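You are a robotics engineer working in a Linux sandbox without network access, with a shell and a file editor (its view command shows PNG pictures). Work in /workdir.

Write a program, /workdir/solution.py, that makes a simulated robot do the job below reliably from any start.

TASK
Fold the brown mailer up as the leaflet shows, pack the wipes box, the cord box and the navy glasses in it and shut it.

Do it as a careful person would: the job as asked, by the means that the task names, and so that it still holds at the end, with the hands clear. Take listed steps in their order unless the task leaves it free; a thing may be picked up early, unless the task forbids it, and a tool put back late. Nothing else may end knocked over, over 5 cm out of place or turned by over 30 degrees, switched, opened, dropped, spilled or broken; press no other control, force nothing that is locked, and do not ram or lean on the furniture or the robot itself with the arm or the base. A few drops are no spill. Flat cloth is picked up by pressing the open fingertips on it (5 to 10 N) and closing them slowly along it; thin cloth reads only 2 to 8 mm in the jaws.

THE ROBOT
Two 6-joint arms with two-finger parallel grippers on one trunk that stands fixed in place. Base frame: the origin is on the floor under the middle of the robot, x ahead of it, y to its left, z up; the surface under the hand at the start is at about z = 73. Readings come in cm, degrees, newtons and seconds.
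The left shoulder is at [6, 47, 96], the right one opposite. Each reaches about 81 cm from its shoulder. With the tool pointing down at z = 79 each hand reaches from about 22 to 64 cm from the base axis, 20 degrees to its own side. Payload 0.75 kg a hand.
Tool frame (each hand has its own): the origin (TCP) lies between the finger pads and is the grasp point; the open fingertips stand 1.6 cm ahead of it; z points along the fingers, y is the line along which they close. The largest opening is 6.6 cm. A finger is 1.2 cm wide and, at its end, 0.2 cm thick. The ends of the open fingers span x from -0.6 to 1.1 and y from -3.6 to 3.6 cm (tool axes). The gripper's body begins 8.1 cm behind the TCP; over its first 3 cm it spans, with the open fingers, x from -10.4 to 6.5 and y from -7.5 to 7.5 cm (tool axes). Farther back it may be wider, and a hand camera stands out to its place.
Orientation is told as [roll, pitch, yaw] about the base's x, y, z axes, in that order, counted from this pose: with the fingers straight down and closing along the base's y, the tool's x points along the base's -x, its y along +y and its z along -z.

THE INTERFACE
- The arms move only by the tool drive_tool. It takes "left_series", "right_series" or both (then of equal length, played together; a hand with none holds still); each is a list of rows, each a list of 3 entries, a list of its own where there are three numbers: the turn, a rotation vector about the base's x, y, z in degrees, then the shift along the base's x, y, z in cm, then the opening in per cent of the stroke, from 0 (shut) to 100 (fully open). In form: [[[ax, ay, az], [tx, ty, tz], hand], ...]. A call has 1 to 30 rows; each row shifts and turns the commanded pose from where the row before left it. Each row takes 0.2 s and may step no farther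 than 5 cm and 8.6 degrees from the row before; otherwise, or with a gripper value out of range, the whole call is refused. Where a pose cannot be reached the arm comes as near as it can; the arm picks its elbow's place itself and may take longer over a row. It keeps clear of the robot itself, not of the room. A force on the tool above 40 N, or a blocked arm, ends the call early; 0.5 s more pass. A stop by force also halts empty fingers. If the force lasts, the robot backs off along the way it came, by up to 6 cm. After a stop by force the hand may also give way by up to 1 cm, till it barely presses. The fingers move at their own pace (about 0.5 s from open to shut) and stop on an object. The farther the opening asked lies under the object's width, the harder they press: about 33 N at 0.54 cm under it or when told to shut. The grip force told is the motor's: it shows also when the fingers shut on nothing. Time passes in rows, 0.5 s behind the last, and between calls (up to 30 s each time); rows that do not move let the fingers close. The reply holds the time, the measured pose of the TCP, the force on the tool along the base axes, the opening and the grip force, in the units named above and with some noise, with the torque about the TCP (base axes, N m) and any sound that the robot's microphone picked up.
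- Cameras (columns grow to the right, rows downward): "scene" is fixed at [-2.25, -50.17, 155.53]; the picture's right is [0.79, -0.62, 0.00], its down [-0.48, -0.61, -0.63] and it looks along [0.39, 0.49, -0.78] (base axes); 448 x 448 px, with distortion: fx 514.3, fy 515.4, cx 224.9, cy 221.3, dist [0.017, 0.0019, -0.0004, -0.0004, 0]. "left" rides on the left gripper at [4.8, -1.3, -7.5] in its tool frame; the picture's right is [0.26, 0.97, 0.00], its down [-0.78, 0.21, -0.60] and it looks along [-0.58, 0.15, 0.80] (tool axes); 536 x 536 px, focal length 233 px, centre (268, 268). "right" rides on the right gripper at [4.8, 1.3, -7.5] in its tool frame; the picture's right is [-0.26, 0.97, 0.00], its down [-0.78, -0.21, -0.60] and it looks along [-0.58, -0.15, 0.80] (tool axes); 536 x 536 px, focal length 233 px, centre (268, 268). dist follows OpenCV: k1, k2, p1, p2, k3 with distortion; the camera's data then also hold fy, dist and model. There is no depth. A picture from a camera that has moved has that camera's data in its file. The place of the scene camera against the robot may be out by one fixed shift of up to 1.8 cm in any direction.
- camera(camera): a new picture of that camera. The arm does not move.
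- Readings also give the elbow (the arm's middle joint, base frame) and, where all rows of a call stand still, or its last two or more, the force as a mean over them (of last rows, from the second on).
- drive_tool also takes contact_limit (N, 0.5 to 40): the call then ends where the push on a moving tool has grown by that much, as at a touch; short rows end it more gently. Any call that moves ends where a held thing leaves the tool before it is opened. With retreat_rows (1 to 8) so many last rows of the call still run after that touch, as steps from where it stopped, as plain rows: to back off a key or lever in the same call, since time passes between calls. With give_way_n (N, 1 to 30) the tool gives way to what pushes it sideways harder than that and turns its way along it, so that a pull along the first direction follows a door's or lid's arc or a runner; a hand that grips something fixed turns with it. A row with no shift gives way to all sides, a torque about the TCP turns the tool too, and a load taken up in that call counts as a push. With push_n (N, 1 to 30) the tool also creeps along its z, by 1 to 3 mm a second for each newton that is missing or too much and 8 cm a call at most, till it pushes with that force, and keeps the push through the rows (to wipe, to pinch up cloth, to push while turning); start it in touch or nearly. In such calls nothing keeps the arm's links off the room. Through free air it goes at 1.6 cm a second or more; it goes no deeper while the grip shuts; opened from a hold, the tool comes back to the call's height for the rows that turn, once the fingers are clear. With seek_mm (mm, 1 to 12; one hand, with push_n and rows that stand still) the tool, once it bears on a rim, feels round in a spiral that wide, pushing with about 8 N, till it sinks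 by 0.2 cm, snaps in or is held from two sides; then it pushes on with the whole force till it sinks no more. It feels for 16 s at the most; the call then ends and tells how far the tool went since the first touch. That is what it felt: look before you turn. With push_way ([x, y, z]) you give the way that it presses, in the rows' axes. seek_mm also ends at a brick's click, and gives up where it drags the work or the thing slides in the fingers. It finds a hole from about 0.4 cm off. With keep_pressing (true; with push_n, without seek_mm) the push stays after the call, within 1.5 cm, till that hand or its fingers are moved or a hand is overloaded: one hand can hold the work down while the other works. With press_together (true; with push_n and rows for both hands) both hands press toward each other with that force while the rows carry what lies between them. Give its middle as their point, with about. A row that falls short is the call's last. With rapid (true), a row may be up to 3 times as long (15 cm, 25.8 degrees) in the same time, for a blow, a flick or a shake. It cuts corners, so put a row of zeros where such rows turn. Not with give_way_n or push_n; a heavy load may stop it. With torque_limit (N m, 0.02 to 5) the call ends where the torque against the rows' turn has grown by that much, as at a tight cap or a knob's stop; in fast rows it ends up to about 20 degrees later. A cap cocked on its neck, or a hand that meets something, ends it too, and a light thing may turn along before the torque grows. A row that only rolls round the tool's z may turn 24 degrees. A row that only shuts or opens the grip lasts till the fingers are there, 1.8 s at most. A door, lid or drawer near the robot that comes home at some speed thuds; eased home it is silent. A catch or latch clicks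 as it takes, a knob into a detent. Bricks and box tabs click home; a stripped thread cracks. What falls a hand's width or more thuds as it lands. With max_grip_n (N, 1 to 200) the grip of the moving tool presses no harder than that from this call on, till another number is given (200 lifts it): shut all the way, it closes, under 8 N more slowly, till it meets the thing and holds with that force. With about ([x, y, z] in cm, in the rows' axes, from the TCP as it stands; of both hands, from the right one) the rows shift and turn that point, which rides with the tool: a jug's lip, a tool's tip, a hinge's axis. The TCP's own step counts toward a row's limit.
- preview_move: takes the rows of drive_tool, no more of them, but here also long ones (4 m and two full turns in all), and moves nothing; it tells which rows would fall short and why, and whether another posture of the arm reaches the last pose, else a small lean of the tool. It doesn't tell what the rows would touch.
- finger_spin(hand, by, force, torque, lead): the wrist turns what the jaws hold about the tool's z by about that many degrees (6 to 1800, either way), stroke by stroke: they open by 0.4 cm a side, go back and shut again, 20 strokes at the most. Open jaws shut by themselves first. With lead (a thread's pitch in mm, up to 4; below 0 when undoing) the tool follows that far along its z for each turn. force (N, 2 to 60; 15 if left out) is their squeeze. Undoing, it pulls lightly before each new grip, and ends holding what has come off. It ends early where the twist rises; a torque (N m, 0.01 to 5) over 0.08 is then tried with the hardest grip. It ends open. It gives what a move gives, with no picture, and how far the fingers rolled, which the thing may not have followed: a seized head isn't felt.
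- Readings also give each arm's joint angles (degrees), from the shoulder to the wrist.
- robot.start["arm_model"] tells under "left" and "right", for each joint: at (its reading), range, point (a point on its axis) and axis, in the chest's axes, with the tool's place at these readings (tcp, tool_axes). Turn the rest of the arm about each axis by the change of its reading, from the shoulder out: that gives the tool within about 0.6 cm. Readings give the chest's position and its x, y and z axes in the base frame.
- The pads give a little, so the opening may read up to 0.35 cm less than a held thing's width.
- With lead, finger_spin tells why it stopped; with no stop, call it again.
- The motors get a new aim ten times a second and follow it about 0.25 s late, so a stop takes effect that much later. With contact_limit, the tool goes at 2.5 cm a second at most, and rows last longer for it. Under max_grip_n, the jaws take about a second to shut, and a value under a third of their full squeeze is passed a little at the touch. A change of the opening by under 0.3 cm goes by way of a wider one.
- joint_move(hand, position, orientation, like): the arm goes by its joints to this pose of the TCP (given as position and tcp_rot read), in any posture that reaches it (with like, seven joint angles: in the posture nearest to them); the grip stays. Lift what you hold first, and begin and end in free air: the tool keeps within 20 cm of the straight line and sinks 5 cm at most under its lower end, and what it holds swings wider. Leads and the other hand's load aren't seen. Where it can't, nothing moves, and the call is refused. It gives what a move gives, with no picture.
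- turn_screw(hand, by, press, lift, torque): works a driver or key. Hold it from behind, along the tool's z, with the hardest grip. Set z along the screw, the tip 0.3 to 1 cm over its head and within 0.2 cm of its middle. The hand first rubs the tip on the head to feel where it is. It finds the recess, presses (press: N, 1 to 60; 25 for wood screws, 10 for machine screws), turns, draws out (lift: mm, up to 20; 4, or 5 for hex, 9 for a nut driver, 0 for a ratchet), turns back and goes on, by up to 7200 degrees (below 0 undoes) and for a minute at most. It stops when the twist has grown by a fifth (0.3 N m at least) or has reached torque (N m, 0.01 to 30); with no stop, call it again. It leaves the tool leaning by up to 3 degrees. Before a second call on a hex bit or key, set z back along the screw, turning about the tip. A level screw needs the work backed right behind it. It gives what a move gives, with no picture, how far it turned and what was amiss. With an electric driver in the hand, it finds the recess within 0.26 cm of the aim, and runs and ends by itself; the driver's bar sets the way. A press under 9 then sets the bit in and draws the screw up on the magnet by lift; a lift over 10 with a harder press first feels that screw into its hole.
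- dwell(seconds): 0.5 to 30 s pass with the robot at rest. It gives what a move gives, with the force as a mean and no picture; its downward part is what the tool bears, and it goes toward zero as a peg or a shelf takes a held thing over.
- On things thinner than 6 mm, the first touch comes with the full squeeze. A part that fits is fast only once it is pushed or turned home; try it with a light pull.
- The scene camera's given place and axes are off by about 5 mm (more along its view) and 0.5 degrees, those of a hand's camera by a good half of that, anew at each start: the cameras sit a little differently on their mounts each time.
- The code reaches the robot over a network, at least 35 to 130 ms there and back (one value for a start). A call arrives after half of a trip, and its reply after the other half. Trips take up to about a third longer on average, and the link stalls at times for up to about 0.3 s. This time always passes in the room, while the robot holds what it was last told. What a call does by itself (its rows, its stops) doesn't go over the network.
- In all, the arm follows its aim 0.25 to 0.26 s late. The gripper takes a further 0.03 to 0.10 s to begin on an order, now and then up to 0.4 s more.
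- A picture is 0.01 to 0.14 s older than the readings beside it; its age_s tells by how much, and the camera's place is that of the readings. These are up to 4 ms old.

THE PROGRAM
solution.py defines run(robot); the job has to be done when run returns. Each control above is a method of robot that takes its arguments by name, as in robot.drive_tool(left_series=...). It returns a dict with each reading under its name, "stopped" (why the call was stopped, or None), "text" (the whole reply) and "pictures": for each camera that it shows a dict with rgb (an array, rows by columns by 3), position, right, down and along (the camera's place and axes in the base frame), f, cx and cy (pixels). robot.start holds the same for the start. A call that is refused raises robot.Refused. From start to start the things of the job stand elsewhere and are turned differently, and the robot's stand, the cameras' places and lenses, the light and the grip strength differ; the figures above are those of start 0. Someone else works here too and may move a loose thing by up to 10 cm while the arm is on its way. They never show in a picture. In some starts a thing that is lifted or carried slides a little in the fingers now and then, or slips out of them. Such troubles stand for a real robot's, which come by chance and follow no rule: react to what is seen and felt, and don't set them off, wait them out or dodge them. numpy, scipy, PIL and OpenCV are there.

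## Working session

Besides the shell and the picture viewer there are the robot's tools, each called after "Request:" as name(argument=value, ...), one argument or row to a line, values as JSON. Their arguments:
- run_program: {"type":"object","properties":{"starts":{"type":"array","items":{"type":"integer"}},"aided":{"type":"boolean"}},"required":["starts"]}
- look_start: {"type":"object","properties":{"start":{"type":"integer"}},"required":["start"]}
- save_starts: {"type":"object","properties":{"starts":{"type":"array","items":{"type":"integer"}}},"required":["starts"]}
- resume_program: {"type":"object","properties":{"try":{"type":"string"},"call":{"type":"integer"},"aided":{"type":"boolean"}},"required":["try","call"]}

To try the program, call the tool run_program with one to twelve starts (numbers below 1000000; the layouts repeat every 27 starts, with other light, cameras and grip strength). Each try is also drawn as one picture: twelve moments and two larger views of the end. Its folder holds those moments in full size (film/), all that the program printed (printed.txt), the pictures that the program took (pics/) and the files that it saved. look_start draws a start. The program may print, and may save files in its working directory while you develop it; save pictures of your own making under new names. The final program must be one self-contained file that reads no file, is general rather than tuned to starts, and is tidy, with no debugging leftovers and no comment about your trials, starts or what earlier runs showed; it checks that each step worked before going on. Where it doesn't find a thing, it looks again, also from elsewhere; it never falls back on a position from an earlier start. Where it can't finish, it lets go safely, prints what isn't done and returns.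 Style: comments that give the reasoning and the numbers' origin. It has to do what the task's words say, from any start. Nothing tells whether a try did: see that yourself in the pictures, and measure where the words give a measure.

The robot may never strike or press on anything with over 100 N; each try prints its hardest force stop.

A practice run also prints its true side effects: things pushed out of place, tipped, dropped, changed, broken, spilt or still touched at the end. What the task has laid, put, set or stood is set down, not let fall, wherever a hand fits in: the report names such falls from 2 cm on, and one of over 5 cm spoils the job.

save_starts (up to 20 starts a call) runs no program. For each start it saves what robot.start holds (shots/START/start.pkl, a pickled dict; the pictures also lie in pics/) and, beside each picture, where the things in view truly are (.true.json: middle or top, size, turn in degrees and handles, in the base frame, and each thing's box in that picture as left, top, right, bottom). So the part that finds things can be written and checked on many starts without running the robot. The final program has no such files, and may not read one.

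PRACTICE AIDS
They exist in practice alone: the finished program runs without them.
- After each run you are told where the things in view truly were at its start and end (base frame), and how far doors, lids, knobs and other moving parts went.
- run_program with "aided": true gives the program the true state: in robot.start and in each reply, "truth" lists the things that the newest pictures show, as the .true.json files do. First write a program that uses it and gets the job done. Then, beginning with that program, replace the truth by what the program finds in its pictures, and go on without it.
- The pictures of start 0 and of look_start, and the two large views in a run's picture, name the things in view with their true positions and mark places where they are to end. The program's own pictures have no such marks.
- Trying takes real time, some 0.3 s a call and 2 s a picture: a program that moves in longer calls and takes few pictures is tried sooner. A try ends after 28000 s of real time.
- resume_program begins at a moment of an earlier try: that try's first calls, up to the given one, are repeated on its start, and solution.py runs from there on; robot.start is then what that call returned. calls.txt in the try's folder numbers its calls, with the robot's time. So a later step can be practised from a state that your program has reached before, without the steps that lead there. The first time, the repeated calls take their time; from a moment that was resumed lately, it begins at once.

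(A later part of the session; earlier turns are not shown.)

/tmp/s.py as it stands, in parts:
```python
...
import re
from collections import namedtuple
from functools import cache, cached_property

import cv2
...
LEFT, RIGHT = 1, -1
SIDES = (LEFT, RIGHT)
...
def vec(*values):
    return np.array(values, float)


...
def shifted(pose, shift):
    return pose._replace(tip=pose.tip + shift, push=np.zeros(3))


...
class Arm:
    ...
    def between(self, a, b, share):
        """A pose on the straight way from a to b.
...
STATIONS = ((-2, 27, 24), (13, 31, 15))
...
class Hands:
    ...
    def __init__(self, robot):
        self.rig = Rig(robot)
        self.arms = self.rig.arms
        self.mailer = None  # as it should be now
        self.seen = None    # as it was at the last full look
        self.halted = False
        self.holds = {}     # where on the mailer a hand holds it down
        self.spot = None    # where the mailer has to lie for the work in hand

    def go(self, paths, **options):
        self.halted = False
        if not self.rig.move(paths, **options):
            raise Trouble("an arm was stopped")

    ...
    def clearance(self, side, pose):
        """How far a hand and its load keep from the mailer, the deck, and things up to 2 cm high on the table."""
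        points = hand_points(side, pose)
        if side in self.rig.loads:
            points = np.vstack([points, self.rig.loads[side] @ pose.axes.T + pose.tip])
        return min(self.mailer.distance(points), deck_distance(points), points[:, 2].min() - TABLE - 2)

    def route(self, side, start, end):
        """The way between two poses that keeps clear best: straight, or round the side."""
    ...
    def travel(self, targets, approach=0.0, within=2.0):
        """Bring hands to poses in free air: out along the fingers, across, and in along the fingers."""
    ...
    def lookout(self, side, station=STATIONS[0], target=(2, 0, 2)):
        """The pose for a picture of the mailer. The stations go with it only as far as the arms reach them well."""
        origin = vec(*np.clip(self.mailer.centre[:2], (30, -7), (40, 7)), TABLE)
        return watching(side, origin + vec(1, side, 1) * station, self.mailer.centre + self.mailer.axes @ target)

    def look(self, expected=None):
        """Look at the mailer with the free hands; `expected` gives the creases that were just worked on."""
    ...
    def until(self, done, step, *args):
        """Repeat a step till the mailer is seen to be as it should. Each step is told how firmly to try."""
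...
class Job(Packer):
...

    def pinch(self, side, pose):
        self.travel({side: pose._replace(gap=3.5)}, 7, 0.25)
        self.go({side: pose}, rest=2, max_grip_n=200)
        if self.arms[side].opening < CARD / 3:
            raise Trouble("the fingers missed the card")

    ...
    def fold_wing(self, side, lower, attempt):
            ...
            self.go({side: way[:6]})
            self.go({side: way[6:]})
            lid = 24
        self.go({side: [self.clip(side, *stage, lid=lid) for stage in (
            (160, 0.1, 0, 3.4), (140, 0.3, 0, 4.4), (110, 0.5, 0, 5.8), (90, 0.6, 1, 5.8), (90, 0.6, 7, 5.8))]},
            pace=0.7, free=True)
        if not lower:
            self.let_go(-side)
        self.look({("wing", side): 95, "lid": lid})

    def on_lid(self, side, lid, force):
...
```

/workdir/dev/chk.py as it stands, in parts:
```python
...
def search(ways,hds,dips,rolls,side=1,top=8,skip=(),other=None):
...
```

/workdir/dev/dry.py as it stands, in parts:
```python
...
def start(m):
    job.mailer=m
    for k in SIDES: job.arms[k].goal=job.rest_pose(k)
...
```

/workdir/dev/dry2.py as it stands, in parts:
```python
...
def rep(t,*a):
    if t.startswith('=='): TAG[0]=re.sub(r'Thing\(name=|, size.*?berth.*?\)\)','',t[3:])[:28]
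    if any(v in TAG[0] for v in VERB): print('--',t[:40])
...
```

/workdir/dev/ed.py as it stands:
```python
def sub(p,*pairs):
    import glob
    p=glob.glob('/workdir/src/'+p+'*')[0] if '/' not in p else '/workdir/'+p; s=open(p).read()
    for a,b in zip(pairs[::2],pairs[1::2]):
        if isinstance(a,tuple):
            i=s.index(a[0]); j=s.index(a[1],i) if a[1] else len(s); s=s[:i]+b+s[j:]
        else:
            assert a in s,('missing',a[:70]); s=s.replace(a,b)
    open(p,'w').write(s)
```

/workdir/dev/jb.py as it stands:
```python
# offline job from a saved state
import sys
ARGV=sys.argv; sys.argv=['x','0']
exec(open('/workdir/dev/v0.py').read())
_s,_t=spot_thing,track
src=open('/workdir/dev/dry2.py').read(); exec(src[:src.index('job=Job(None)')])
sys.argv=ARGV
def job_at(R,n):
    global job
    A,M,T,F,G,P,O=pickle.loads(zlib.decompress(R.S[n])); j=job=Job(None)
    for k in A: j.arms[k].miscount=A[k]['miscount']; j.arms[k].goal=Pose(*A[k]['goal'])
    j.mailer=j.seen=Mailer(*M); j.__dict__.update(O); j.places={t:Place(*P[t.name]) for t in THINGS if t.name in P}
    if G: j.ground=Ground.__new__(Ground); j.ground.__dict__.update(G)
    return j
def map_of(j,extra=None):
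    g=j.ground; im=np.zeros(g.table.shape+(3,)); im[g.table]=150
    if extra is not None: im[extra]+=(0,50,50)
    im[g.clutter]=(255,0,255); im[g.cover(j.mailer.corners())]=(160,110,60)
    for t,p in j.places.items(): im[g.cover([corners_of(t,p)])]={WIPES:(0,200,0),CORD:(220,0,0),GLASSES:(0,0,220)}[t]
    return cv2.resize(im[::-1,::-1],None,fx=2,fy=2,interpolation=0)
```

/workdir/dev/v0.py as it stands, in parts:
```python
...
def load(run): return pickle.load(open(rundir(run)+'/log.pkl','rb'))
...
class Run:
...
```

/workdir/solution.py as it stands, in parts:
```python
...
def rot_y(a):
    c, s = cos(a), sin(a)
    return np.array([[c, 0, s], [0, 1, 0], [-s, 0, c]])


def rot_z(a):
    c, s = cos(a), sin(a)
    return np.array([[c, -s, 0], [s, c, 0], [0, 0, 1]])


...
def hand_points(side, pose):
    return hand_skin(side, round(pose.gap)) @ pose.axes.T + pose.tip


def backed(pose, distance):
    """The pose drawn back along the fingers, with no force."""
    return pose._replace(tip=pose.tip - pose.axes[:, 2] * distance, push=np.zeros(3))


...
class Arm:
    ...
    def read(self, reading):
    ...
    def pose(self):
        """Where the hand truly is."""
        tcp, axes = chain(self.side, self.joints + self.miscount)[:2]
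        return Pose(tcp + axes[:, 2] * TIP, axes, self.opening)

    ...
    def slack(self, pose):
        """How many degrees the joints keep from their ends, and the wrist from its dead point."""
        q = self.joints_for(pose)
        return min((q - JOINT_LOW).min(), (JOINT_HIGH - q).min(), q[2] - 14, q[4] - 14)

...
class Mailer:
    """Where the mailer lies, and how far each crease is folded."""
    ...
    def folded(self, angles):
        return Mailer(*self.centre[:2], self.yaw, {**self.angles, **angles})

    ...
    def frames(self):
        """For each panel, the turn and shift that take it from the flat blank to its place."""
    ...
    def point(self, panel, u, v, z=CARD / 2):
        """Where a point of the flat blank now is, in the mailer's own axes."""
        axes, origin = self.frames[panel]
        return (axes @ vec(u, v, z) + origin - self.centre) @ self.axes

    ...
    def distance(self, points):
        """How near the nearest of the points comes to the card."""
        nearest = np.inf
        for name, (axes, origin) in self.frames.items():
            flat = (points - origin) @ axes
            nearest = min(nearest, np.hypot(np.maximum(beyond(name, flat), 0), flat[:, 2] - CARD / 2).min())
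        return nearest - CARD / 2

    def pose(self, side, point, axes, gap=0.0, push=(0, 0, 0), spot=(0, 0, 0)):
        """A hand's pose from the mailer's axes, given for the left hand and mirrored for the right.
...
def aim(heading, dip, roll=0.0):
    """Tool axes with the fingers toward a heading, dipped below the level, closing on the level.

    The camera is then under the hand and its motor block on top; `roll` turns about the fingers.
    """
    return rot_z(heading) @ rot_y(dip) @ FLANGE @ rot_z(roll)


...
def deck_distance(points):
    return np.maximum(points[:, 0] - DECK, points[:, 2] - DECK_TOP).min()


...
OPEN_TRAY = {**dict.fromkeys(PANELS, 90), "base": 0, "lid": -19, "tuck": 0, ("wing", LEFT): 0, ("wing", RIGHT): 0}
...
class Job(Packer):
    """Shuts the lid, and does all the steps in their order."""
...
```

```bash
cd /workdir; cat > dev/s41.py <<'E'
import pickle,glob
exec(open('/workdir/solution.py').read())
class R: start=pickle.load(open(sorted(glob.glob('/workdir/shots/*/start.pkl'))[0],'rb'))
j=Job(R)
for dip,roll in ((15,0),(20,0),(25,0),(30,0),(35,180),(40,180)):
  for pt in ((16.6,12.2),(16.0,12.2)):
    S=[];D=[];C=[]
    for x in (37.5,40.5):
      for y in (-8,0,8):
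        for lid in (20,26):
          for a in (103,93):
            j.mailer=m=Mailer(x,y,0,{**OPEN_TRAY,'lid':lid,'tuck':58,('wing',1):a,('wing',-1):a})
            p=m.pose(-1,m.point(('wing',1),*pt),rot_y(-lid)@rot_z(a-90)@aim(0,dip+lid,roll),3.0)
            n=m.frames['wing',-1][0][:,2]; assert abs(abs(n@p.axes[:,1])-1)<1e-6,(n,p.axes[:,1])
            for d in (0,2,5):
                q=backed(p,d); S.append(j.arms[-1].slack(q)); D.append(deck_distance(hand_points(-1,q))); C.append(m.folded({('wing',-1):0}).distance(hand_points(-1,q)))
    print(dip,roll,pt,np.round([min(S),min(D),min(C)],1))
E
python3 dev/s41.py
```

```text
15 0 (16.6, 12.2) [11.3  0.6  1.5]
15 0 (16.0, 12.2) [10.4  0.1  1.5]
20 0 (16.6, 12.2) [13.8  2.3  1. ]
20 0 (16.0, 12.2) [12.9  1.7  1.2]
25 0 (16.6, 12.2) [16.   2.3  0.5]
25 0 (16.0, 12.2) [15.2  2.6  0.7]
30 0 (16.6, 12.2) [18.1  2.4 -0.1]
30 0 (16.0, 12.2) [17.3  2.7  0.1]
35 180 (16.6, 12.2) [19.9 -0.  -0.1]
35 180 (16.0, 12.2) [19.1 -0.  -0.1]
40 180 (16.6, 12.2) [21.4  1.  -0.1]
40 180 (16.0, 12.2) [20.6  0.7 -0.1]
```

```bash
cd /workdir; cat > dev/s42.py <<'E'
exec(open('/workdir/dev/jb.py').read())
import glob,re
for f in sorted(sum((glob.glob(f'/workdir/runs/{r}*/rep.txt') for r in ARGV[1:]),[])):
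    s=open(f).read(); m=re.search(r'(\d+) == shut_lid',s)
    if not m: continue
    R=Run(f[15:17]+'_'+f.split('start')[1].split('/')[0]); j=job_at(R,int(m[1]))
    st={}
    for l in s[:m.start()].split('\n'):
        if '|' in l: st.update(re.findall(r'(\w+)=(-?\d+)',l.split('|')[-1]))
    print(f"L{st['wL']}/{j.mailer.angles['wing',1]:.1f} R{st['wR']}/{j.mailer.angles['wing',-1]:.1f}",end='; ')
E
python3 dev/s42.py 084 085
```

```text
L96/95.0 R103/100.4; L95/94.7 R103/100.8; L98/96.5 R103/99.5; L96/95.3 R103/99.6; L97/96.3 R103/100.8; L97/96.7 R103/101.0; L97/96.5 R103/100.8; L91/91.1 R103/99.8; L98/97.1 R103/100.3; L96/95.3 R103/101.0; L98/97.9 R103/100.6; L97/95.2 R103/99.8; L96/95.2 R103/100.0; L97/94.6 R103/100.3; L98/95.9 R103/100.0; L98/97.2 R103/101.3; L98/96.6 R103/100.0; L96/95.2 R103/100.0; L96/95.2 R103/100.5; L98/97.1 R103/101.1; L96/96.2 R103/101.4; L96/94.9 R103/100.6; L96/95.1 R103/99.4; 
```

```bash
cd /workdir; python3 - <<'E'
exec(open('/workdir/dev/ed.py').read())
sub('d_4','''    def pinch(self, side, pose):
        self.travel({side: pose._replace(gap=3.5)}, 7, 0.25)
''','''    def pinch(self, side, pose, approach=7.0):
        self.travel({side: pose._replace(gap=3.5)}, approach, 0.25)
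''',
'''        self.look({("wing", side): 95, "lid": lid})
''','''        self.look({("wing", side): 103 if lower else 95, "lid": lid})

    def square_wing(self, side, attempt):
        """Turn back the wing that the long clip has left well past square; the friction in its crease keeps it so.

        The hand has only the gap between the robot's deck and the tuck flap, and leaves it sideways.
        """
        def at(angle, gap=0.0):
            point = self.mailer.folded({("wing", LEFT): angle}).point(("wing", LEFT), 16.6, 12.3)
            return self.mailer.pose(side, point, rot_y(-lid) @ rot_z(angle - 90) @ aim(0, 22 + lid), gap)

        lid, goal = self.mailer.angles["lid"], 93 - attempt
        self.pinch(side, at(self.mailer.angles["wing", side]), 4.0)
        self.go({side: at(goal)}, turn_pace=3, rest=2)
        rep('squared', side)
        self.go({side: at(goal, 3.0)}, rest=2)
        clear = backed(at(goal, 3.0), 4)
        self.go({side: [clear, shifted(clear, self.mailer.axes @ vec(1, 8 * side, 1))]}, pace=1.5, free=True)
        rep('left', side)
        self.look({("wing", side): goal})
''',
'''            self.spot = None
''','''            self.spot = None
        with suppress(Trouble):     # a wing that leans in does not keep the lid from shutting
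            self.until(lambda _: self.mailer.angles["wing", RIGHT] < 98.5, self.square_wing, RIGHT)
''')
sub('a_c','''from collections import namedtuple
''','''from collections import namedtuple
from contextlib import suppress
''')
E
./build /tmp/s.py; cat > dev/s41.py <<'E'
import pickle,glob
exec(open('/tmp/s.py').read())
class R: start=pickle.load(open(sorted(glob.glob('/workdir/shots/*/start.pkl'))[0],'rb'))
j=Job(R); arm=j.arms[-1]
for x in (36,38,40.5):
  for y in (-8,0,8):
    for yaw in (-5,5):
        lid=22; j.mailer=m=Mailer(x,y,yaw,{**OPEN_TRAY,'lid':lid,'tuck':58,('wing',1):96,('wing',-1):103})
        at=lambda a,g: m.pose(-1,m.folded({('wing',1):a}).point(('wing',1),16.6,12.3),rot_y(-lid)@rot_z(a-90)@aim(0,22+lid),g)
        for s in SIDES: j.arms[s].goal=j.lookout(s,target=(1,-3,4))
        def scan(way):
            P=[arm.between(a,b,k/12) for a,b in zip(way,way[1:]) for k in range(13)]
            return np.round([min(arm.slack(p) for p in P),min(deck_distance(hand_points(-1,p)) for p in P),min(j.mailer.distance(hand_points(-1,p)) for p in P)],1)
        way=j.route(-1,arm.goal,backed(at(103,3.5),4)); a=scan(way)
        j.mailer=m.folded({('wing',-1):93}); c=backed(at(93,3),4); e=shifted(c,m.axes@vec(1,-8,1))
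        clear=next((p for p in (backed(e,d) for d in range(8)) if j.clearance(-1,p)>2),backed(e,8))
        w2=[e,*j.route(-1,clear,j.lookout(-1,STATIONS[1],(0,-5,4)))]
        print(x,y,yaw,len(way),a,scan([c,e]),round(np.linalg.norm(clear.tip-e.tip)),len(w2),scan(w2))
E
python3 dev/s41.py
```

```text
once: ['run', 'Exception', 'filter']
unused right_wall {'_attempt'}
unused roll_side {'_attempt'}
2194 lines; longer than 124: []
36 -8 -5 4 [15.8  1.8  1.3] [14.4  1.3  1. ] 8 4 [14.4  0.6  1.8]
36 -8 5 4 [13.1  2.8  1.3] [9.3 2.5 1. ] 0 4 [9.3 3.7 2. ]
36 0 -5 4 [23.5  1.8  1.3] [25.1  1.3  1. ] 8 4 [21.3  0.6  2.5]
36 0 5 4 [21.5  2.8  1.3] [20.6  2.5  1. ] 0 5 [20.5  4.1  1.7]
36 8 -5 4 [14.8  1.8  1.3] [21.2  1.3  1. ] 8 3 [11.7  0.6  2. ]
36 8 5 4 [20.6  2.8  1.3] [26.9  2.5  1. ] 0 5 [21.7  4.1  3.1]
38 -8 -5 4 [16.7  2.9  1.3] [15.1  3.1  1. ] 0 5 [15.1  3.1  1.7]
38 -8 5 4 [13.6  2.9  1.3] [10.   3.5  1. ] 0 4 [10.   4.3  1.9]
38 0 -5 4 [24.5  2.9  1.3] [25.9  3.1  1. ] 0 5 [20.9  3.1  2.7]
38 0 5 4 [22.3  2.9  1.3] [21.3  3.5  1. ] 0 5 [20.8  4.8  1.7]
38 8 -5 4 [14.2  2.9  1.3] [20.8  3.1  1. ] 0 5 [19.4  3.1  2.7]
38 8 5 4 [21.1  2.9  1.3] [26.4  3.5  1. ] 0 5 [20.9  4.8  3.2]
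40.5 -8 -5 4 [17.8  3.2  1.3] [16.2  3.7  1. ] 0 5 [16.2  4.3  1.5]
40.5 -8 5 4 [14.3  4.3  1.3] [11.   4.3  1. ] 0 4 [11.   5.   1.7]
40.5 0 -5 4 [25.8  3.2  1.3] [27.   3.7  1. ] 0 5 [20.2  4.3  2.7]
40.5 0 5 4 [23.3  4.3  1.3] [22.2  4.3  1. ] 0 5 [20.3  5.4  1.7]
40.5 8 -5 4 [13.3  3.2  1.3] [20.1  3.7  1. ] 0 5 [19.   4.3  3.1]
40.5 8 5 4 [20.3  4.3  1.3] [25.6  4.3  1. ] 0 5 [20.1  5.4  3.3]
```

```bash
cd /workdir; ./mk e52
```

```text
(no output)
```

Request:
run_program(
  starts=[112,113,114,115,116,117,118,119,120,121,122,123],
  aided=true,
)

```text
start 112: the program crashed; ended at 0 s after 0 calls; force stops 0; side effects: none; picture: runs/087_start112/film.png
truly, at the start (base frame, cm): brown mailer middle [37.3, -12.8, 73.1], turned -51.0 degrees; wipes box middle [60.6, -25.8, 73.8], turned 96.0 degrees; brown mailer inside top [37.6, -12.6, 73.3], turned -51.0 degrees; cord box middle [60.7, 23.6, 73.8], turned -169.0 degrees; navy glasses middle [37.2, -36.1, 74.3], turned 5.0 degrees; brown mailer right front ear middle [38.3, -27.1, 73.1], turned to -0.0 degrees (shut 90.0, open 0.0); brown mailer front wall middle [30.9, -18.0, 73.1], turned to 0.0 degrees (shut 90.0, open 0.0); navy glasses right temple middle [36.6, -35.2, 73.8], turned to 87.6 degrees (shut 88.0, open 0.0); brown mailer right outer wall middle [45.4, -23.0, 73.1], turned to -0.0 degrees (shut 90.0, open 0.0); navy glasses left temple middle [37.6, -35.1, 73.2], turned to 85.0 degrees (shut 85.0, open 0.0); brown mailer right wall top middle [47.6, -25.7, 73.1], turned to -0.0 degrees (shut 90.0, open 0.0); brown mailer right inner wall middle [49.7, -28.3, 73.1], turned to -0.0 degrees (shut 90.0, open 0.0); brown mailer right back ear middle [51.0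, -16.9, 73.1], turned to 0.0 degrees (shut 90.0, open 0.0); brown mailer back wall middle [43.8, -7.6, 73.1], turned to -0.0 degrees (shut 90.0, open 0.0); brown mailer left front ear middle [23.6, -8.7, 73.1], turned to -0.0 degrees (shut 90.0, open 0.0); brown mailer left outer wall middle [29.2, -2.6, 73.1], turned to -0.0 degrees (shut 90.0, open 0.0)
truly, at the end (base frame, cm): brown mailer middle [37.3, -12.8, 73.1], turned -51.0 degrees; wipes box middle [60.6, -25.8, 73.8], turned 96.0 degrees; brown mailer inside top [37.6, -12.6, 73.3], turned -51.0 degrees; cord box middle [60.7, 23.6, 73.8], turned -169.0 degrees; navy glasses middle [37.2, -36.1, 74.3], turned 5.0 degrees; brown mailer right front ear middle [38.3, -27.1, 73.1], turned to -0.0 degrees (shut 90.0, open 0.0); brown mailer front wall middle [30.9, -18.0, 73.1], turned to 0.0 degrees (shut 90.0, open 0.0); navy glasses right temple middle [36.6, -35.2, 73.8], turned to 87.6 degrees (shut 88.0, open 0.0); brown mailer right outer wall middle [45.4, -23.0, 73.1], turned to -0.0 degrees (shut 90.0, open 0.0); navy glasses left temple middle [37.6, -35.1, 73.2], turned to 85.0 degrees (shut 85.0, open 0.0); brown mailer right wall top middle [47.6, -25.7, 73.1], turned to -0.0 degrees (shut 90.0, open 0.0); brown mailer right inner wall middle [49.7, -28.3, 73.1], turned to -0.0 degrees (shut 90.0, open 0.0); brown mailer right back ear middle [51.0, -16.9, 73.1], turned to 0.0 degrees (shut 90.0, open 0.0); brown mailer back wall middle [43.8, -7.6, 73.1], turned to -0.0 degrees (shut 90.0, open 0.0); brown mailer left front ear middle [23.6, -8.7, 73.1], turned to -0.0 degrees (shut 90.0, open 0.0); brown mailer left outer wall middle [29.2, -2.6, 73.1], turned to -0.0 degrees (shut 90.0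, open 0.0)
truly, parts that move: brown mailer right front ear turns from 90 (shut) to 0 (open) degrees: -0 at the start, -0 to -0 on the way, -0 at the end; brown mailer front wall turns from 90 (shut) to 0 (open) degrees: 0 at the start, 0 to 0 on the way, 0 at the end; navy glasses right temple turns from 88 (shut) to 0 (open) degrees: 87.6 at the start, 87.6 to 87.6 on the way, 87.6 at the end; brown mailer right outer wall turns from 90 (shut) to 0 (open) degrees: -0 at the start, -0 to -0 on the way, -0 at the end; navy glasses left temple turns from 85 (shut) to 0 (open) degrees: 85 at the start, 85 to 85 on the way, 85 at the end; brown mailer right wall top turns from 90 (shut) to 0 (open) degrees: -0 at the start, -0 to -0 on the way, -0 at the end; brown mailer right inner wall turns from 90 (shut) to 0 (open) degrees: -0 at the start, -0 to -0 on the way, -0 at the end; brown mailer right back ear turns from 90 (shut) to 0 (open) degrees: 0 at the start, 0 to 0 on the way, 0 at the end
Traceback (most recent call last):
  File "solution.py", line 2272, in <module>
    l=L[n-1]; i=l.rindex(br[n]); assert len(l)>120,(k,n)
                ~~~~~~~~^^^^^^^
ValueError: substring not found

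start 113: the program crashed; ended at 0 s after 0 calls; force stops 0; side effects: none; picture: runs/087_start113/film.png
truly, at the start (base frame, cm): brown mailer middle [33.8, 1.3, 73.1], turned -87.0 degrees; wipes box middle [56.7, -19.9, 73.8], turned 136.0 degrees; brown mailer inside top [34.2, 1.4, 73.3], turned -87.0 degrees; cord box middle [57.9, 21.3, 73.8], turned 0.0 degrees; navy glasses middle [33.9, -26.8, 74.3], turned -11.0 degrees; brown mailer left back ear middle [41.3, 13.5, 73.1], turned to 0.0 degrees (shut 90.0, open 0.0); brown mailer left wall top middle [32.9, 17.8, 73.1], turned to -0.0 degrees (shut 90.0, open 0.0); brown mailer left outer wall middle [33.1, 14.3, 73.1], turned to -0.0 degrees (shut 90.0, open 0.0); brown mailer left inner wall middle [32.7, 21.2, 73.1], turned to -0.0 degrees (shut 90.0, open 0.0); brown mailer left lid wing middle [49.6, 13.2, 73.1], turned to 0.0 degrees (shut 90.0, open 0.0); brown mailer left front ear middle [25.0, 12.6, 73.1], turned to -0.0 degrees (shut 90.0, open 0.0); navy glasses right temple middle [33.5, -25.9, 73.8], turned to 87.6 degrees (shut 88.0, open 0.0); navy glasses left temple middle [34.5, -26.0, 73.2], turned to 85.0 degrees (shut 85.0, open 0.0); brown mailer right inner wall middle [34.9, -18.5, 73.1], turned to -0.0 degrees (shut 90.0, open 0.0); brown mailer back wall middle [42.1, 1.8, 73.1], turned to -0.0 degrees (shut 90.0, open 0.0); brown mailer right wall top middle [34.7, -15.1, 73.1], turned to -0.0 degrees (shut 90.0, open 0.0)
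truly, at the end (base frame, cm): brown mailer middle [33.8, 1.3, 73.1], turned -87.0 degrees; wipes box middle [56.7, -19.9, 73.8], turned 136.0 degrees; brown mailer inside top [34.2, 1.4, 73.3], turned -87.0 degrees; cord box middle [57.9, 21.3, 73.8], turned 0.0 degrees; navy glasses middle [33.9, -26.8, 74.3], turned -11.0 degrees; brown mailer left back ear middle [41.3, 13.5, 73.1], turned to 0.0 degrees (shut 90.0, open 0.0); brown mailer left wall top middle [32.9, 17.8, 73.1], turned to -0.0 degrees (shut 90.0, open 0.0); brown mailer left outer wall middle [33.1, 14.3, 73.1], turned to -0.0 degrees (shut 90.0, open 0.0); brown mailer left inner wall middle [32.7, 21.2, 73.1], turned to -0.0 degrees (shut 90.0, open 0.0); brown mailer left lid wing middle [49.6, 13.2, 73.1], turned to 0.0 degrees (shut 90.0, open 0.0); brown mailer left front ear middle [25.0, 12.6, 73.1], turned to -0.0 degrees (shut 90.0, open 0.0); navy glasses right temple middle [33.5, -25.9, 73.8], turned to 87.6 degrees (shut 88.0, open 0.0); navy glasses left temple middle [34.5, -26.0, 73.2], turned to 85.0 degrees (shut 85.0, open 0.0); brown mailer right inner wall middle [34.9, -18.5, 73.1], turned to -0.0 degrees (shut 90.0, open 0.0); brown mailer back wall middle [42.1, 1.8, 73.1], turned to -0.0 degrees (shut 90.0, open 0.0); brown mailer right wall top middle [34.7, -15.1, 73.1], turned to -0.0 degrees (shut 90.0, open 0.0)
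truly, parts that move: brown mailer left back ear turns from 90 (shut) to 0 (open) degrees: 0 at the start, 0 to 0 on the way, 0 at the end; brown mailer left wall top turns from 90 (shut) to 0 (open) degrees: -0 at the start, -0 to -0 on the way, -0 at the end; brown mailer left outer wall turns from 90 (shut) to 0 (open) degrees: -0 at the start, -0 to -0 on the way, -0 at the end; brown mailer left inner wall turns from 90 (shut) to 0 (open) degrees: -0 at the start, -0 to -0 on the way, -0 at the end; brown mailer left lid wing turns from 90 (shut) to 0 (open) degrees: 0 at the start, 0 to 0 on the way, 0 at the end; brown mailer left front ear turns from 90 (shut) to 0 (open) degrees: -0 at the start, -0 to -0 on the way, -0 at the end; navy glasses right temple turns from 88 (shut) to 0 (open) degrees: 87.6 at the start, 87.6 to 87.6 on the way, 87.6 at the end; navy glasses left temple turns from 85 (shut) to 0 (open) degrees: 85 at the start, 85 to 85 on the way, 85 at the end
Traceback (most recent call last):
  File "solution.py", line 2272, in <module>
    l=L[n-1]; i=l.rindex(br[n]); assert len(l)>120,(k,n)
                ~~~~~~~~^^^^^^^
ValueError: substring not found

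start 114: the program crashed; ended at 0 s after 0 calls; force stops 0; side effects: none; picture: runs/087_start114/film.png
truly, at the start (base frame, cm): brown mailer middle [33.1, 7.9, 73.1], turned -111.0 degrees; wipes box middle [52.9, -18.6, 73.8], turned 24.0 degrees; brown mailer inside top [33.5, 7.7, 73.3], turned -111.0 degrees; cord box middle [54.8, 22.9, 73.8], turned 107.0 degrees; navy glasses middle [29.0, -20.0, 74.3], turned 15.0 degrees; navy glasses right temple middle [28.3, -19.2, 73.8], turned to 87.6 degrees (shut 88.0, open 0.0); navy glasses left temple middle [29.2, -19.0, 73.2], turned to 85.0 degrees (shut 85.0, open 0.0); brown mailer right back ear middle [36.5, -6.1, 73.1], turned to 0.0 degrees (shut 90.0, open 0.0); brown mailer right lid wing middle [44.4, -8.3, 73.1], turned to 0.0 degrees (shut 90.0, open 0.0); brown mailer right inner wall middle [25.9, -10.7, 73.1], turned to -0.0 degrees (shut 90.0, open 0.0); brown mailer right wall top middle [27.1, -7.5, 73.1], turned to -0.0 degrees (shut 90.0, open 0.0); brown mailer right outer wall middle [28.4, -4.3, 73.1], turned to -0.0 degrees (shut 90.0, open 0.0); brown mailer left front ear middle [29.7, 21.8, 73.1], turned to -0.0 degrees (shut 90.0, open 0.0); sun stick middle [26.3, -36.5, 74.2], turned -94.0 degrees; brown mailer lid middle [48.4, 1.9, 73.1], turned to -0.0 degrees (shut 90.0, open 0.0); brown mailer back wall middle [40.8, 4.9, 73.1], turned to -0.0 degrees (shut 90.0, open 0.0)
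truly, at the end (base frame, cm): brown mailer middle [33.1, 7.9, 73.1], turned -111.0 degrees; wipes box middle [52.9, -18.6, 73.8], turned 24.0 degrees; brown mailer inside top [33.5, 7.7, 73.3], turned -111.0 degrees; cord box middle [54.8, 22.9, 73.8], turned 107.0 degrees; navy glasses middle [29.0, -20.0, 74.3], turned 15.0 degrees; navy glasses right temple middle [28.3, -19.2, 73.8], turned to 87.6 degrees (shut 88.0, open 0.0); navy glasses left temple middle [29.2, -19.0, 73.2], turned to 85.0 degrees (shut 85.0, open 0.0); brown mailer right back ear middle [36.5, -6.1, 73.1], turned to 0.0 degrees (shut 90.0, open 0.0); brown mailer right lid wing middle [44.4, -8.3, 73.1], turned to 0.0 degrees (shut 90.0, open 0.0); brown mailer right inner wall middle [25.9, -10.7, 73.1], turned to -0.0 degrees (shut 90.0, open 0.0); brown mailer right wall top middle [27.1, -7.5, 73.1], turned to -0.0 degrees (shut 90.0, open 0.0); brown mailer right outer wall middle [28.4, -4.3, 73.1], turned to -0.0 degrees (shut 90.0, open 0.0); brown mailer left front ear middle [29.7, 21.8, 73.1], turned to -0.0 degrees (shut 90.0, open 0.0); sun stick middle [26.3, -36.5, 74.2], turned -94.0 degrees; brown mailer lid middle [48.4, 1.9, 73.1], turned to -0.0 degrees (shut 90.0, open 0.0); brown mailer back wall middle [40.8, 4.9, 73.1], turned to -0.0 degrees (shut 90.0, open 0.0)
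truly, parts that move: navy glasses right temple turns from 88 (shut) to 0 (open) degrees: 87.6 at the start, 87.6 to 87.6 on the way, 87.6 at the end; navy glasses left temple turns from 85 (shut) to 0 (open) degrees: 85 at the start, 85 to 85 on the way, 85 at the end; brown mailer right back ear turns from 90 (shut) to 0 (open) degrees: 0 at the start, 0 to 0 on the way, 0 at the end; brown mailer right lid wing turns from 90 (shut) to 0 (open) degrees: 0 at the start, 0 to 0 on the way, 0 at the end; brown mailer right inner wall turns from 90 (shut) to 0 (open) degrees: -0 at the start, -0 to -0 on the way, -0 at the end; brown mailer right wall top turns from 90 (shut) to 0 (open) degrees: -0 at the start, -0 to -0 on the way, -0 at the end; brown mailer right outer wall turns from 90 (shut) to 0 (open) degrees: -0 at the start, -0 to -0 on the way, -0 at the end; brown mailer left front ear turns from 90 (shut) to 0 (open) degrees: -0 at the start, -0 to -0 on the way, -0 at the end
Traceback (most recent call last):
  File "solution.py", line 2272, in <module>
    l=L[n-1]; i=l.rindex(br[n]); assert len(l)>120,(k,n)
                ~~~~~~~~^^^^^^^
ValueError: substring not found

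start 115: the program crashed; ended at 0 s after 0 calls; force stops 0; side effects: none; picture: runs/087_start115/film.png
truly, at the start (base frame, cm): brown mailer middle [36.9, 0.6, 73.1], turned -86.0 degrees; wipes box middle [55.8, -18.5, 73.8], turned 157.0 degrees; brown mailer inside top [37.3, 0.6, 73.3], turned -86.0 degrees; cord box middle [47.9, 25.5, 73.8], turned 55.0 degrees; navy glasses middle [28.9, -30.7, 74.3], turned 6.0 degrees; brown mailer left outer wall middle [36.0, 13.6, 73.1], turned to -0.0 degrees (shut 90.0, open 0.0); brown mailer left front ear middle [28.0, 11.8, 73.1], turned to -0.0 degrees (shut 90.0, open 0.0); brown mailer left wall top middle [35.8, 17.0, 73.1], turned to -0.0 degrees (shut 90.0, open 0.0); brown mailer left back ear middle [44.3, 12.8, 73.1], turned to 0.0 degrees (shut 90.0, open 0.0); brown mailer left inner wall middle [35.6, 20.4, 73.1], turned to -0.0 degrees (shut 90.0, open 0.0); brown mailer front wall middle [28.6, 0.1, 73.1], turned to 0.0 degrees (shut 90.0, open 0.0); brown mailer back wall middle [45.2, 1.1, 73.1], turned to -0.0 degrees (shut 90.0, open 0.0); brown mailer right inner wall middle [38.1, -19.3, 73.1], turned to -0.0 degrees (shut 90.0, open 0.0); brown mailer left lid wing middle [52.6, 12.6, 73.1], turned to 0.0 degrees (shut 90.0, open 0.0); brown mailer right wall top middle [37.9, -15.9, 73.1], turned to -0.0 degrees (shut 90.0, open 0.0); brown mailer right outer wall middle [37.7, -12.4, 73.1], turned to -0.0 degrees (shut 90.0, open 0.0)
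truly, at the end (base frame, cm): brown mailer middle [36.9, 0.6, 73.1], turned -86.0 degrees; wipes box middle [55.8, -18.5, 73.8], turned 157.0 degrees; brown mailer inside top [37.3, 0.6, 73.3], turned -86.0 degrees; cord box middle [47.9, 25.5, 73.8], turned 55.0 degrees; navy glasses middle [28.9, -30.7, 74.3], turned 6.0 degrees; brown mailer left outer wall middle [36.0, 13.6, 73.1], turned to -0.0 degrees (shut 90.0, open 0.0); brown mailer left front ear middle [28.0, 11.8, 73.1], turned to -0.0 degrees (shut 90.0, open 0.0); brown mailer left wall top middle [35.8, 17.0, 73.1], turned to -0.0 degrees (shut 90.0, open 0.0); brown mailer left back ear middle [44.3, 12.8, 73.1], turned to 0.0 degrees (shut 90.0, open 0.0); brown mailer left inner wall middle [35.6, 20.4, 73.1], turned to -0.0 degrees (shut 90.0, open 0.0); brown mailer front wall middle [28.6, 0.1, 73.1], turned to 0.0 degrees (shut 90.0, open 0.0); brown mailer back wall middle [45.2, 1.1, 73.1], turned to -0.0 degrees (shut 90.0, open 0.0); brown mailer right inner wall middle [38.1, -19.3, 73.1], turned to -0.0 degrees (shut 90.0, open 0.0); brown mailer left lid wing middle [52.6, 12.6, 73.1], turned to 0.0 degrees (shut 90.0, open 0.0); brown mailer right wall top middle [37.9, -15.9, 73.1], turned to -0.0 degrees (shut 90.0, open 0.0); brown mailer right outer wall middle [37.7, -12.4, 73.1], turned to -0.0 degrees (shut 90.0, open 0.0)
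truly, parts that move: brown mailer left outer wall turns from 90 (shut) to 0 (open) degrees: -0 at the start, -0 to -0 on the way, -0 at the end; brown mailer left front ear turns from 90 (shut) to 0 (open) degrees: -0 at the start, -0 to -0 on the way, -0 at the end; brown mailer left wall top turns from 90 (shut) to 0 (open) degrees: -0 at the start, -0 to -0 on the way, -0 at the end; brown mailer left back ear turns from 90 (shut) to 0 (open) degrees: 0 at the start, 0 to 0 on the way, 0 at the end; brown mailer left inner wall turns from 90 (shut) to 0 (open) degrees: -0 at the start, -0 to -0 on the way, -0 at the end; brown mailer front wall turns from 90 (shut) to 0 (open) degrees: 0 at the start, 0 to 0 on the way, 0 at the end; brown mailer back wall turns from 90 (shut) to 0 (open) degrees: -0 at the start, -0 to -0 on the way, -0 at the end; brown mailer right inner wall turns from 90 (shut) to 0 (open) degrees: -0 at the start, -0 to -0 on the way, -0 at the end
Traceback (most recent call last):
  File "solution.py", line 2272, in <module>
    l=L[n-1]; i=l.rindex(br[n]); assert len(l)>120,(k,n)
                ~~~~~~~~^^^^^^^
ValueError: substring not found

start 116: the program crashed; ended at 0 s after 0 calls; force stops 0; side effects: none; picture: runs/087_start116/film.png
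truly, at the start (base frame, cm): brown mailer middle [30.4, -3.4, 73.1], turned -73.0 degrees; wipes box middle [55.4, -19.9, 73.8], turned 40.0 degrees; brown mailer inside top [30.7, -3.3, 73.3], turned -73.0 degrees; cord box middle [46.8, 27.8, 73.8], turned 165.0 degrees; navy glasses middle [40.0, -29.7, 74.3], turned 19.0 degrees; brown mailer left back ear middle [34.7, 10.2, 73.1], turned to 0.0 degrees (shut 90.0, open 0.0); brown mailer left outer wall middle [26.6, 9.0, 73.1], turned to -0.0 degrees (shut 90.0, open 0.0); brown mailer back wall middle [38.3, -1.0, 73.1], turned to -0.0 degrees (shut 90.0, open 0.0); brown mailer right inner wall middle [36.2, -22.4, 73.1], turned to -0.0 degrees (shut 90.0, open 0.0); brown mailer right wall top middle [35.2, -19.2, 73.1], turned to -0.0 degrees (shut 90.0, open 0.0); brown mailer left lid wing middle [42.9, 11.9, 73.1], turned to 0.0 degrees (shut 90.0, open 0.0); navy glasses right temple middle [39.2, -29.0, 73.8], turned to 87.6 degrees (shut 88.0, open 0.0); brown mailer left wall top middle [25.5, 12.4, 73.1], turned to -0.0 degrees (shut 90.0, open 0.0); brown mailer right outer wall middle [34.2, -15.8, 73.1], turned to -0.0 degrees (shut 90.0, open 0.0); navy glasses left temple middle [40.1, -28.7, 73.2], turned to 85.0 degrees (shut 85.0, open 0.0); brown mailer lid middle [46.1, 1.4, 73.1], turned to -0.0 degrees (shut 90.0, open 0.0)
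truly, at the end (base frame, cm): brown mailer middle [30.4, -3.4, 73.1], turned -73.0 degrees; wipes box middle [55.4, -19.9, 73.8], turned 40.0 degrees; brown mailer inside top [30.7, -3.3, 73.3], turned -73.0 degrees; cord box middle [46.8, 27.8, 73.8], turned 165.0 degrees; navy glasses middle [40.0, -29.7, 74.3], turned 19.0 degrees; brown mailer left back ear middle [34.7, 10.2, 73.1], turned to 0.0 degrees (shut 90.0, open 0.0); brown mailer left outer wall middle [26.6, 9.0, 73.1], turned to -0.0 degrees (shut 90.0, open 0.0); brown mailer back wall middle [38.3, -1.0, 73.1], turned to -0.0 degrees (shut 90.0, open 0.0); brown mailer right inner wall middle [36.2, -22.4, 73.1], turned to -0.0 degrees (shut 90.0, open 0.0); brown mailer right wall top middle [35.2, -19.2, 73.1], turned to -0.0 degrees (shut 90.0, open 0.0); brown mailer left lid wing middle [42.9, 11.9, 73.1], turned to 0.0 degrees (shut 90.0, open 0.0); navy glasses right temple middle [39.2, -29.0, 73.8], turned to 87.6 degrees (shut 88.0, open 0.0); brown mailer left wall top middle [25.5, 12.4, 73.1], turned to -0.0 degrees (shut 90.0, open 0.0); brown mailer right outer wall middle [34.2, -15.8, 73.1], turned to -0.0 degrees (shut 90.0, open 0.0); navy glasses left temple middle [40.1, -28.7, 73.2], turned to 85.0 degrees (shut 85.0, open 0.0); brown mailer lid middle [46.1, 1.4, 73.1], turned to -0.0 degrees (shut 90.0, open 0.0)
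truly, parts that move: brown mailer left back ear turns from 90 (shut) to 0 (open) degrees: 0 at the start, 0 to 0 on the way, 0 at the end; brown mailer left outer wall turns from 90 (shut) to 0 (open) degrees: -0 at the start, -0 to -0 on the way, -0 at the end; brown mailer back wall turns from 90 (shut) to 0 (open) degrees: -0 at the start, -0 to -0 on the way, -0 at the end; brown mailer right inner wall turns from 90 (shut) to 0 (open) degrees: -0 at the start, -0 to -0 on the way, -0 at the end; brown mailer right wall top turns from 90 (shut) to 0 (open) degrees: -0 at the start, -0 to -0 on the way, -0 at the end; brown mailer left lid wing turns from 90 (shut) to 0 (open) degrees: 0 at the start, 0 to 0 on the way, 0 at the end; navy glasses right temple turns from 88 (shut) to 0 (open) degrees: 87.6 at the start, 87.6 to 87.6 on the way, 87.6 at the end; brown mailer left wall top turns from 90 (shut) to 0 (open) degrees: -0 at the start, -0 to -0 on the way, -0 at the end
Traceback (most recent call last):
  File "solution.py", line 2272, in <module>
    l=L[n-1]; i=l.rindex(br[n]); assert len(l)>120,(k,n)
                ~~~~~~~~^^^^^^^
ValueError: substring not found

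start 117: the program crashed; ended at 0 s after 0 calls; force stops 0; side effects: none; picture: runs/087_start117/film.png
truly, at the start (base frame, cm): brown mailer middle [33.6, 11.9, 73.1], turned -87.0 degrees; wipes box middle [62.7, -22.3, 73.8], turned 90.0 degrees; brown mailer inside top [34.0, 11.9, 73.3], turned -87.0 degrees; cord box middle [46.2, 36.0, 73.8], turned -56.0 degrees; navy glasses middle [46.8, -15.2, 74.3], turned 19.0 degrees; brown mailer right inner wall middle [34.7, -8.0, 73.1], turned to -0.0 degrees (shut 90.0, open 0.0); brown mailer right wall top middle [34.5, -4.6, 73.1], turned to -0.0 degrees (shut 90.0, open 0.0); brown mailer left back ear middle [41.1, 24.1, 73.1], turned to 0.0 degrees (shut 90.0, open 0.0); brown mailer right outer wall middle [34.3, -1.1, 73.1], turned to -0.0 degrees (shut 90.0, open 0.0); brown mailer back wall middle [41.9, 12.3, 73.1], turned to -0.0 degrees (shut 90.0, open 0.0); brown mailer left outer wall middle [32.9, 24.9, 73.1], turned to -0.0 degrees (shut 90.0, open 0.0); navy glasses right temple middle [46.0, -14.6, 73.8], turned to 87.6 degrees (shut 88.0, open 0.0); brown mailer right front ear middle [26.1, -0.3, 73.1], turned to -0.0 degrees (shut 90.0, open 0.0); brown mailer left wall top middle [32.7, 28.3, 73.1], turned to -0.0 degrees (shut 90.0, open 0.0); navy glasses left temple middle [47.0, -14.3, 73.2], turned to 85.0 degrees (shut 85.0, open 0.0); brown mailer left lid wing middle [49.4, 23.8, 73.1], turned to 0.0 degrees (shut 90.0, open 0.0)
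truly, at the end (base frame, cm): brown mailer middle [33.6, 11.9, 73.1], turned -87.0 degrees; wipes box middle [62.7, -22.3, 73.8], turned 90.0 degrees; brown mailer inside top [34.0, 11.9, 73.3], turned -87.0 degrees; cord box middle [46.2, 36.0, 73.8], turned -56.0 degrees; navy glasses middle [46.8, -15.2, 74.3], turned 19.0 degrees; brown mailer right inner wall middle [34.7, -8.0, 73.1], turned to -0.0 degrees (shut 90.0, open 0.0); brown mailer right wall top middle [34.5, -4.6, 73.1], turned to -0.0 degrees (shut 90.0, open 0.0); brown mailer left back ear middle [41.1, 24.1, 73.1], turned to 0.0 degrees (shut 90.0, open 0.0); brown mailer right outer wall middle [34.3, -1.1, 73.1], turned to -0.0 degrees (shut 90.0, open 0.0); brown mailer back wall middle [41.9, 12.3, 73.1], turned to -0.0 degrees (shut 90.0, open 0.0); brown mailer left outer wall middle [32.9, 24.9, 73.1], turned to -0.0 degrees (shut 90.0, open 0.0); navy glasses right temple middle [46.0, -14.6, 73.8], turned to 87.6 degrees (shut 88.0, open 0.0); brown mailer right front ear middle [26.1, -0.3, 73.1], turned to -0.0 degrees (shut 90.0, open 0.0); brown mailer left wall top middle [32.7, 28.3, 73.1], turned to -0.0 degrees (shut 90.0, open 0.0); navy glasses left temple middle [47.0, -14.3, 73.2], turned to 85.0 degrees (shut 85.0, open 0.0); brown mailer left lid wing middle [49.4, 23.8, 73.1], turned to 0.0 degrees (shut 90.0, open 0.0)
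truly, parts that move: brown mailer right inner wall turns from 90 (shut) to 0 (open) degrees: -0 at the start, -0 to -0 on the way, -0 at the end; brown mailer right wall top turns from 90 (shut) to 0 (open) degrees: -0 at the start, -0 to -0 on the way, -0 at the end; brown mailer left back ear turns from 90 (shut) to 0 (open) degrees: 0 at the start, 0 to 0 on the way, 0 at the end; brown mailer right outer wall turns from 90 (shut) to 0 (open) degrees: -0 at the start, -0 to -0 on the way, -0 at the end; brown mailer back wall turns from 90 (shut) to 0 (open) degrees: -0 at the start, -0 to -0 on the way, -0 at the end; brown mailer left outer wall turns from 90 (shut) to 0 (open) degrees: -0 at the start, -0 to -0 on the way, -0 at the end; navy glasses right temple turns from 88 (shut) to 0 (open) degrees: 87.6 at the start, 87.6 to 87.6 on the way, 87.6 at the end; brown mailer right front ear turns from 90 (shut) to 0 (open) degrees: -0 at the start, -0 to -0 on the way, -0 at the end
Traceback (most recent call last):
  File "solution.py", line 2272, in <module>
    l=L[n-1]; i=l.rindex(br[n]); assert len(l)>120,(k,n)
                ~~~~~~~~^^^^^^^
ValueError: substring not found

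start 118: the program crashed; ended at 0 s after 0 calls; force stops 0; side effects: none; picture: runs/087_start118/film.png
truly, at the start (base frame, cm): brown mailer middle [36.7, 7.7, 73.1], turned -77.0 degrees; wipes box middle [51.0, -13.2, 73.8], turned -22.0 degrees; brown mailer inside top [37.1, 7.8, 73.3], turned -77.0 degrees; cord box middle [57.3, 25.1, 73.8], turned -134.0 degrees; navy glasses middle [36.4, -24.9, 74.3], turned -1.0 degrees; brown mailer left outer wall middle [33.8, 20.4, 73.1], turned to -0.0 degrees (shut 90.0, open 0.0); brown mailer left wall top middle [33.0, 23.8, 73.1], turned to -0.0 degrees (shut 90.0, open 0.0); brown mailer left back ear middle [42.0, 21.0, 73.1], turned to 0.0 degrees (shut 90.0, open 0.0); brown mailer left inner wall middle [32.2, 27.1, 73.1], turned to -0.0 degrees (shut 90.0, open 0.0); brown mailer left front ear middle [26.1, 17.3, 73.1], turned to -0.0 degrees (shut 90.0, open 0.0); brown mailer left lid wing middle [50.2, 22.1, 73.1], turned to 0.0 degrees (shut 90.0, open 0.0); brown mailer back wall middle [44.8, 9.6, 73.1], turned to -0.0 degrees (shut 90.0, open 0.0); brown mailer front wall middle [28.6, 5.8, 73.1], turned to 0.0 degrees (shut 90.0, open 0.0); brown mailer lid middle [52.7, 11.4, 73.1], turned to -0.0 degrees (shut 90.0, open 0.0); navy glasses right temple middle [35.9, -24.0, 73.8], turned to 87.6 degrees (shut 88.0, open 0.0); brown mailer right inner wall middle [41.2, -11.7, 73.1], turned to -0.0 degrees (shut 90.0, open 0.0)
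truly, at the end (base frame, cm): brown mailer middle [36.7, 7.7, 73.1], turned -77.0 degrees; wipes box middle [51.0, -13.2, 73.8], turned -22.0 degrees; brown mailer inside top [37.1, 7.8, 73.3], turned -77.0 degrees; cord box middle [57.3, 25.1, 73.8], turned -134.0 degrees; navy glasses middle [36.4, -24.9, 74.3], turned -1.0 degrees; brown mailer left outer wall middle [33.8, 20.4, 73.1], turned to -0.0 degrees (shut 90.0, open 0.0); brown mailer left wall top middle [33.0, 23.8, 73.1], turned to -0.0 degrees (shut 90.0, open 0.0); brown mailer left back ear middle [42.0, 21.0, 73.1], turned to 0.0 degrees (shut 90.0, open 0.0); brown mailer left inner wall middle [32.2, 27.1, 73.1], turned to -0.0 degrees (shut 90.0, open 0.0); brown mailer left front ear middle [26.1, 17.3, 73.1], turned to -0.0 degrees (shut 90.0, open 0.0); brown mailer left lid wing middle [50.2, 22.1, 73.1], turned to 0.0 degrees (shut 90.0, open 0.0); brown mailer back wall middle [44.8, 9.6, 73.1], turned to -0.0 degrees (shut 90.0, open 0.0); brown mailer front wall middle [28.6, 5.8, 73.1], turned to 0.0 degrees (shut 90.0, open 0.0); brown mailer lid middle [52.7, 11.4, 73.1], turned to -0.0 degrees (shut 90.0, open 0.0); navy glasses right temple middle [35.9, -24.0, 73.8], turned to 87.6 degrees (shut 88.0, open 0.0); brown mailer right inner wall middle [41.2, -11.7, 73.1], turned to -0.0 degrees (shut 90.0, open 0.0)
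truly, parts that move: brown mailer left outer wall turns from 90 (shut) to 0 (open) degrees: -0 at the start, -0 to -0 on the way, -0 at the end; brown mailer left wall top turns from 90 (shut) to 0 (open) degrees: -0 at the start, -0 to -0 on the way, -0 at the end; brown mailer left back ear turns from 90 (shut) to 0 (open) degrees: 0 at the start, 0 to 0 on the way, 0 at the end; brown mailer left inner wall turns from 90 (shut) to 0 (open) degrees: -0 at the start, -0 to -0 on the way, -0 at the end; brown mailer left front ear turns from 90 (shut) to 0 (open) degrees: -0 at the start, -0 to -0 on the way, -0 at the end; brown mailer left lid wing turns from 90 (shut) to 0 (open) degrees: 0 at the start, 0 to 0 on the way, 0 at the end; brown mailer back wall turns from 90 (shut) to 0 (open) degrees: -0 at the start, -0 to -0 on the way, -0 at the end; brown mailer front wall turns from 90 (shut) to 0 (open) degrees: 0 at the start, 0 to 0 on the way, 0 at the end
Traceback (most recent call last):
  File "solution.py", line 2272, in <module>
    l=L[n-1]; i=l.rindex(br[n]); assert len(l)>120,(k,n)
                ~~~~~~~~^^^^^^^
ValueError: substring not found

start 119: the program crashed; ended at 0 s after 0 calls; force stops 0; side effects: none; picture: runs/087_start119/film.png
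truly, at the start (base frame, cm): brown mailer middle [33.2, -4.8, 73.1], turned -96.0 degrees; wipes box middle [50.6, -30.5, 73.8], turned 26.0 degrees; brown mailer inside top [33.6, -4.8, 73.3], turned -96.0 degrees; cord box middle [65.1, 10.6, 73.8], turned 89.0 degrees; navy glasses middle [34.5, -35.0, 74.3], turned 31.0 degrees; brown mailer left outer wall middle [34.6, 8.2, 73.1], turned to -0.0 degrees (shut 90.0, open 0.0); brown mailer left wall top middle [34.9, 11.6, 73.1], turned to -0.0 degrees (shut 90.0, open 0.0); brown mailer left inner wall middle [35.3, 15.0, 73.1], turned to -0.0 degrees (shut 90.0, open 0.0); brown mailer left front ear middle [26.3, 7.8, 73.1], turned to -0.0 degrees (shut 90.0, open 0.0); brown mailer left back ear middle [42.6, 6.1, 73.1], turned to 0.0 degrees (shut 90.0, open 0.0); brown mailer front wall middle [25.0, -3.9, 73.1], turned to -0.0 degrees (shut 90.0, open 0.0); brown mailer back wall middle [41.5, -5.6, 73.1], turned to -0.0 degrees (shut 90.0, open 0.0); navy glasses right temple middle [33.6, -34.5, 73.8], turned to 87.6 degrees (shut 88.0, open 0.0); brown mailer left lid wing middle [50.7, 4.5, 73.1], turned to 0.0 degrees (shut 90.0, open 0.0); navy glasses left temple middle [34.4, -34.0, 73.2], turned to 85.0 degrees (shut 85.0, open 0.0); brown mailer right inner wall middle [31.2, -24.6, 73.1], turned to -0.0 degrees (shut 90.0, open 0.0)
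truly, at the end (base frame, cm): brown mailer middle [33.2, -4.8, 73.1], turned -96.0 degrees; wipes box middle [50.6, -30.5, 73.8], turned 26.0 degrees; brown mailer inside top [33.6, -4.8, 73.3], turned -96.0 degrees; cord box middle [65.1, 10.6, 73.8], turned 89.0 degrees; navy glasses middle [34.5, -35.0, 74.3], turned 31.0 degrees; brown mailer left outer wall middle [34.6, 8.2, 73.1], turned to -0.0 degrees (shut 90.0, open 0.0); brown mailer left wall top middle [34.9, 11.6, 73.1], turned to -0.0 degrees (shut 90.0, open 0.0); brown mailer left inner wall middle [35.3, 15.0, 73.1], turned to -0.0 degrees (shut 90.0, open 0.0); brown mailer left front ear middle [26.3, 7.8, 73.1], turned to -0.0 degrees (shut 90.0, open 0.0); brown mailer left back ear middle [42.6, 6.1, 73.1], turned to 0.0 degrees (shut 90.0, open 0.0); brown mailer front wall middle [25.0, -3.9, 73.1], turned to -0.0 degrees (shut 90.0, open 0.0); brown mailer back wall middle [41.5, -5.6, 73.1], turned to -0.0 degrees (shut 90.0, open 0.0); navy glasses right temple middle [33.6, -34.5, 73.8], turned to 87.6 degrees (shut 88.0, open 0.0); brown mailer left lid wing middle [50.7, 4.5, 73.1], turned to 0.0 degrees (shut 90.0, open 0.0); navy glasses left temple middle [34.4, -34.0, 73.2], turned to 85.0 degrees (shut 85.0, open 0.0); brown mailer right inner wall middle [31.2, -24.6, 73.1], turned to -0.0 degrees (shut 90.0, open 0.0)
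truly, parts that move: brown mailer left outer wall turns from 90 (shut) to 0 (open) degrees: -0 at the start, -0 to -0 on the way, -0 at the end; brown mailer left wall top turns from 90 (shut) to 0 (open) degrees: -0 at the start, -0 to -0 on the way, -0 at the end; brown mailer left inner wall turns from 90 (shut) to 0 (open) degrees: -0 at the start, -0 to -0 on the way, -0 at the end; brown mailer left front ear turns from 90 (shut) to 0 (open) degrees: -0 at the start, -0 to -0 on the way, -0 at the end; brown mailer left back ear turns from 90 (shut) to 0 (open) degrees: 0 at the start, 0 to 0 on the way, 0 at the end; brown mailer front wall turns from 90 (shut) to 0 (open) degrees: -0 at the start, -0 to -0 on the way, -0 at the end; brown mailer back wall turns from 90 (shut) to 0 (open) degrees: -0 at the start, -0 to -0 on the way, -0 at the end; navy glasses right temple turns from 88 (shut) to 0 (open) degrees: 87.6 at the start, 87.6 to 87.6 on the way, 87.6 at the end
Traceback (most recent call last):
  File "solution.py", line 2272, in <module>
    l=L[n-1]; i=l.rindex(br[n]); assert len(l)>120,(k,n)
                ~~~~~~~~^^^^^^^
ValueError: substring not found

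start 120: the program crashed; ended at 0 s after 0 calls; force stops 0; side effects: none; picture: runs/087_start120/film.png
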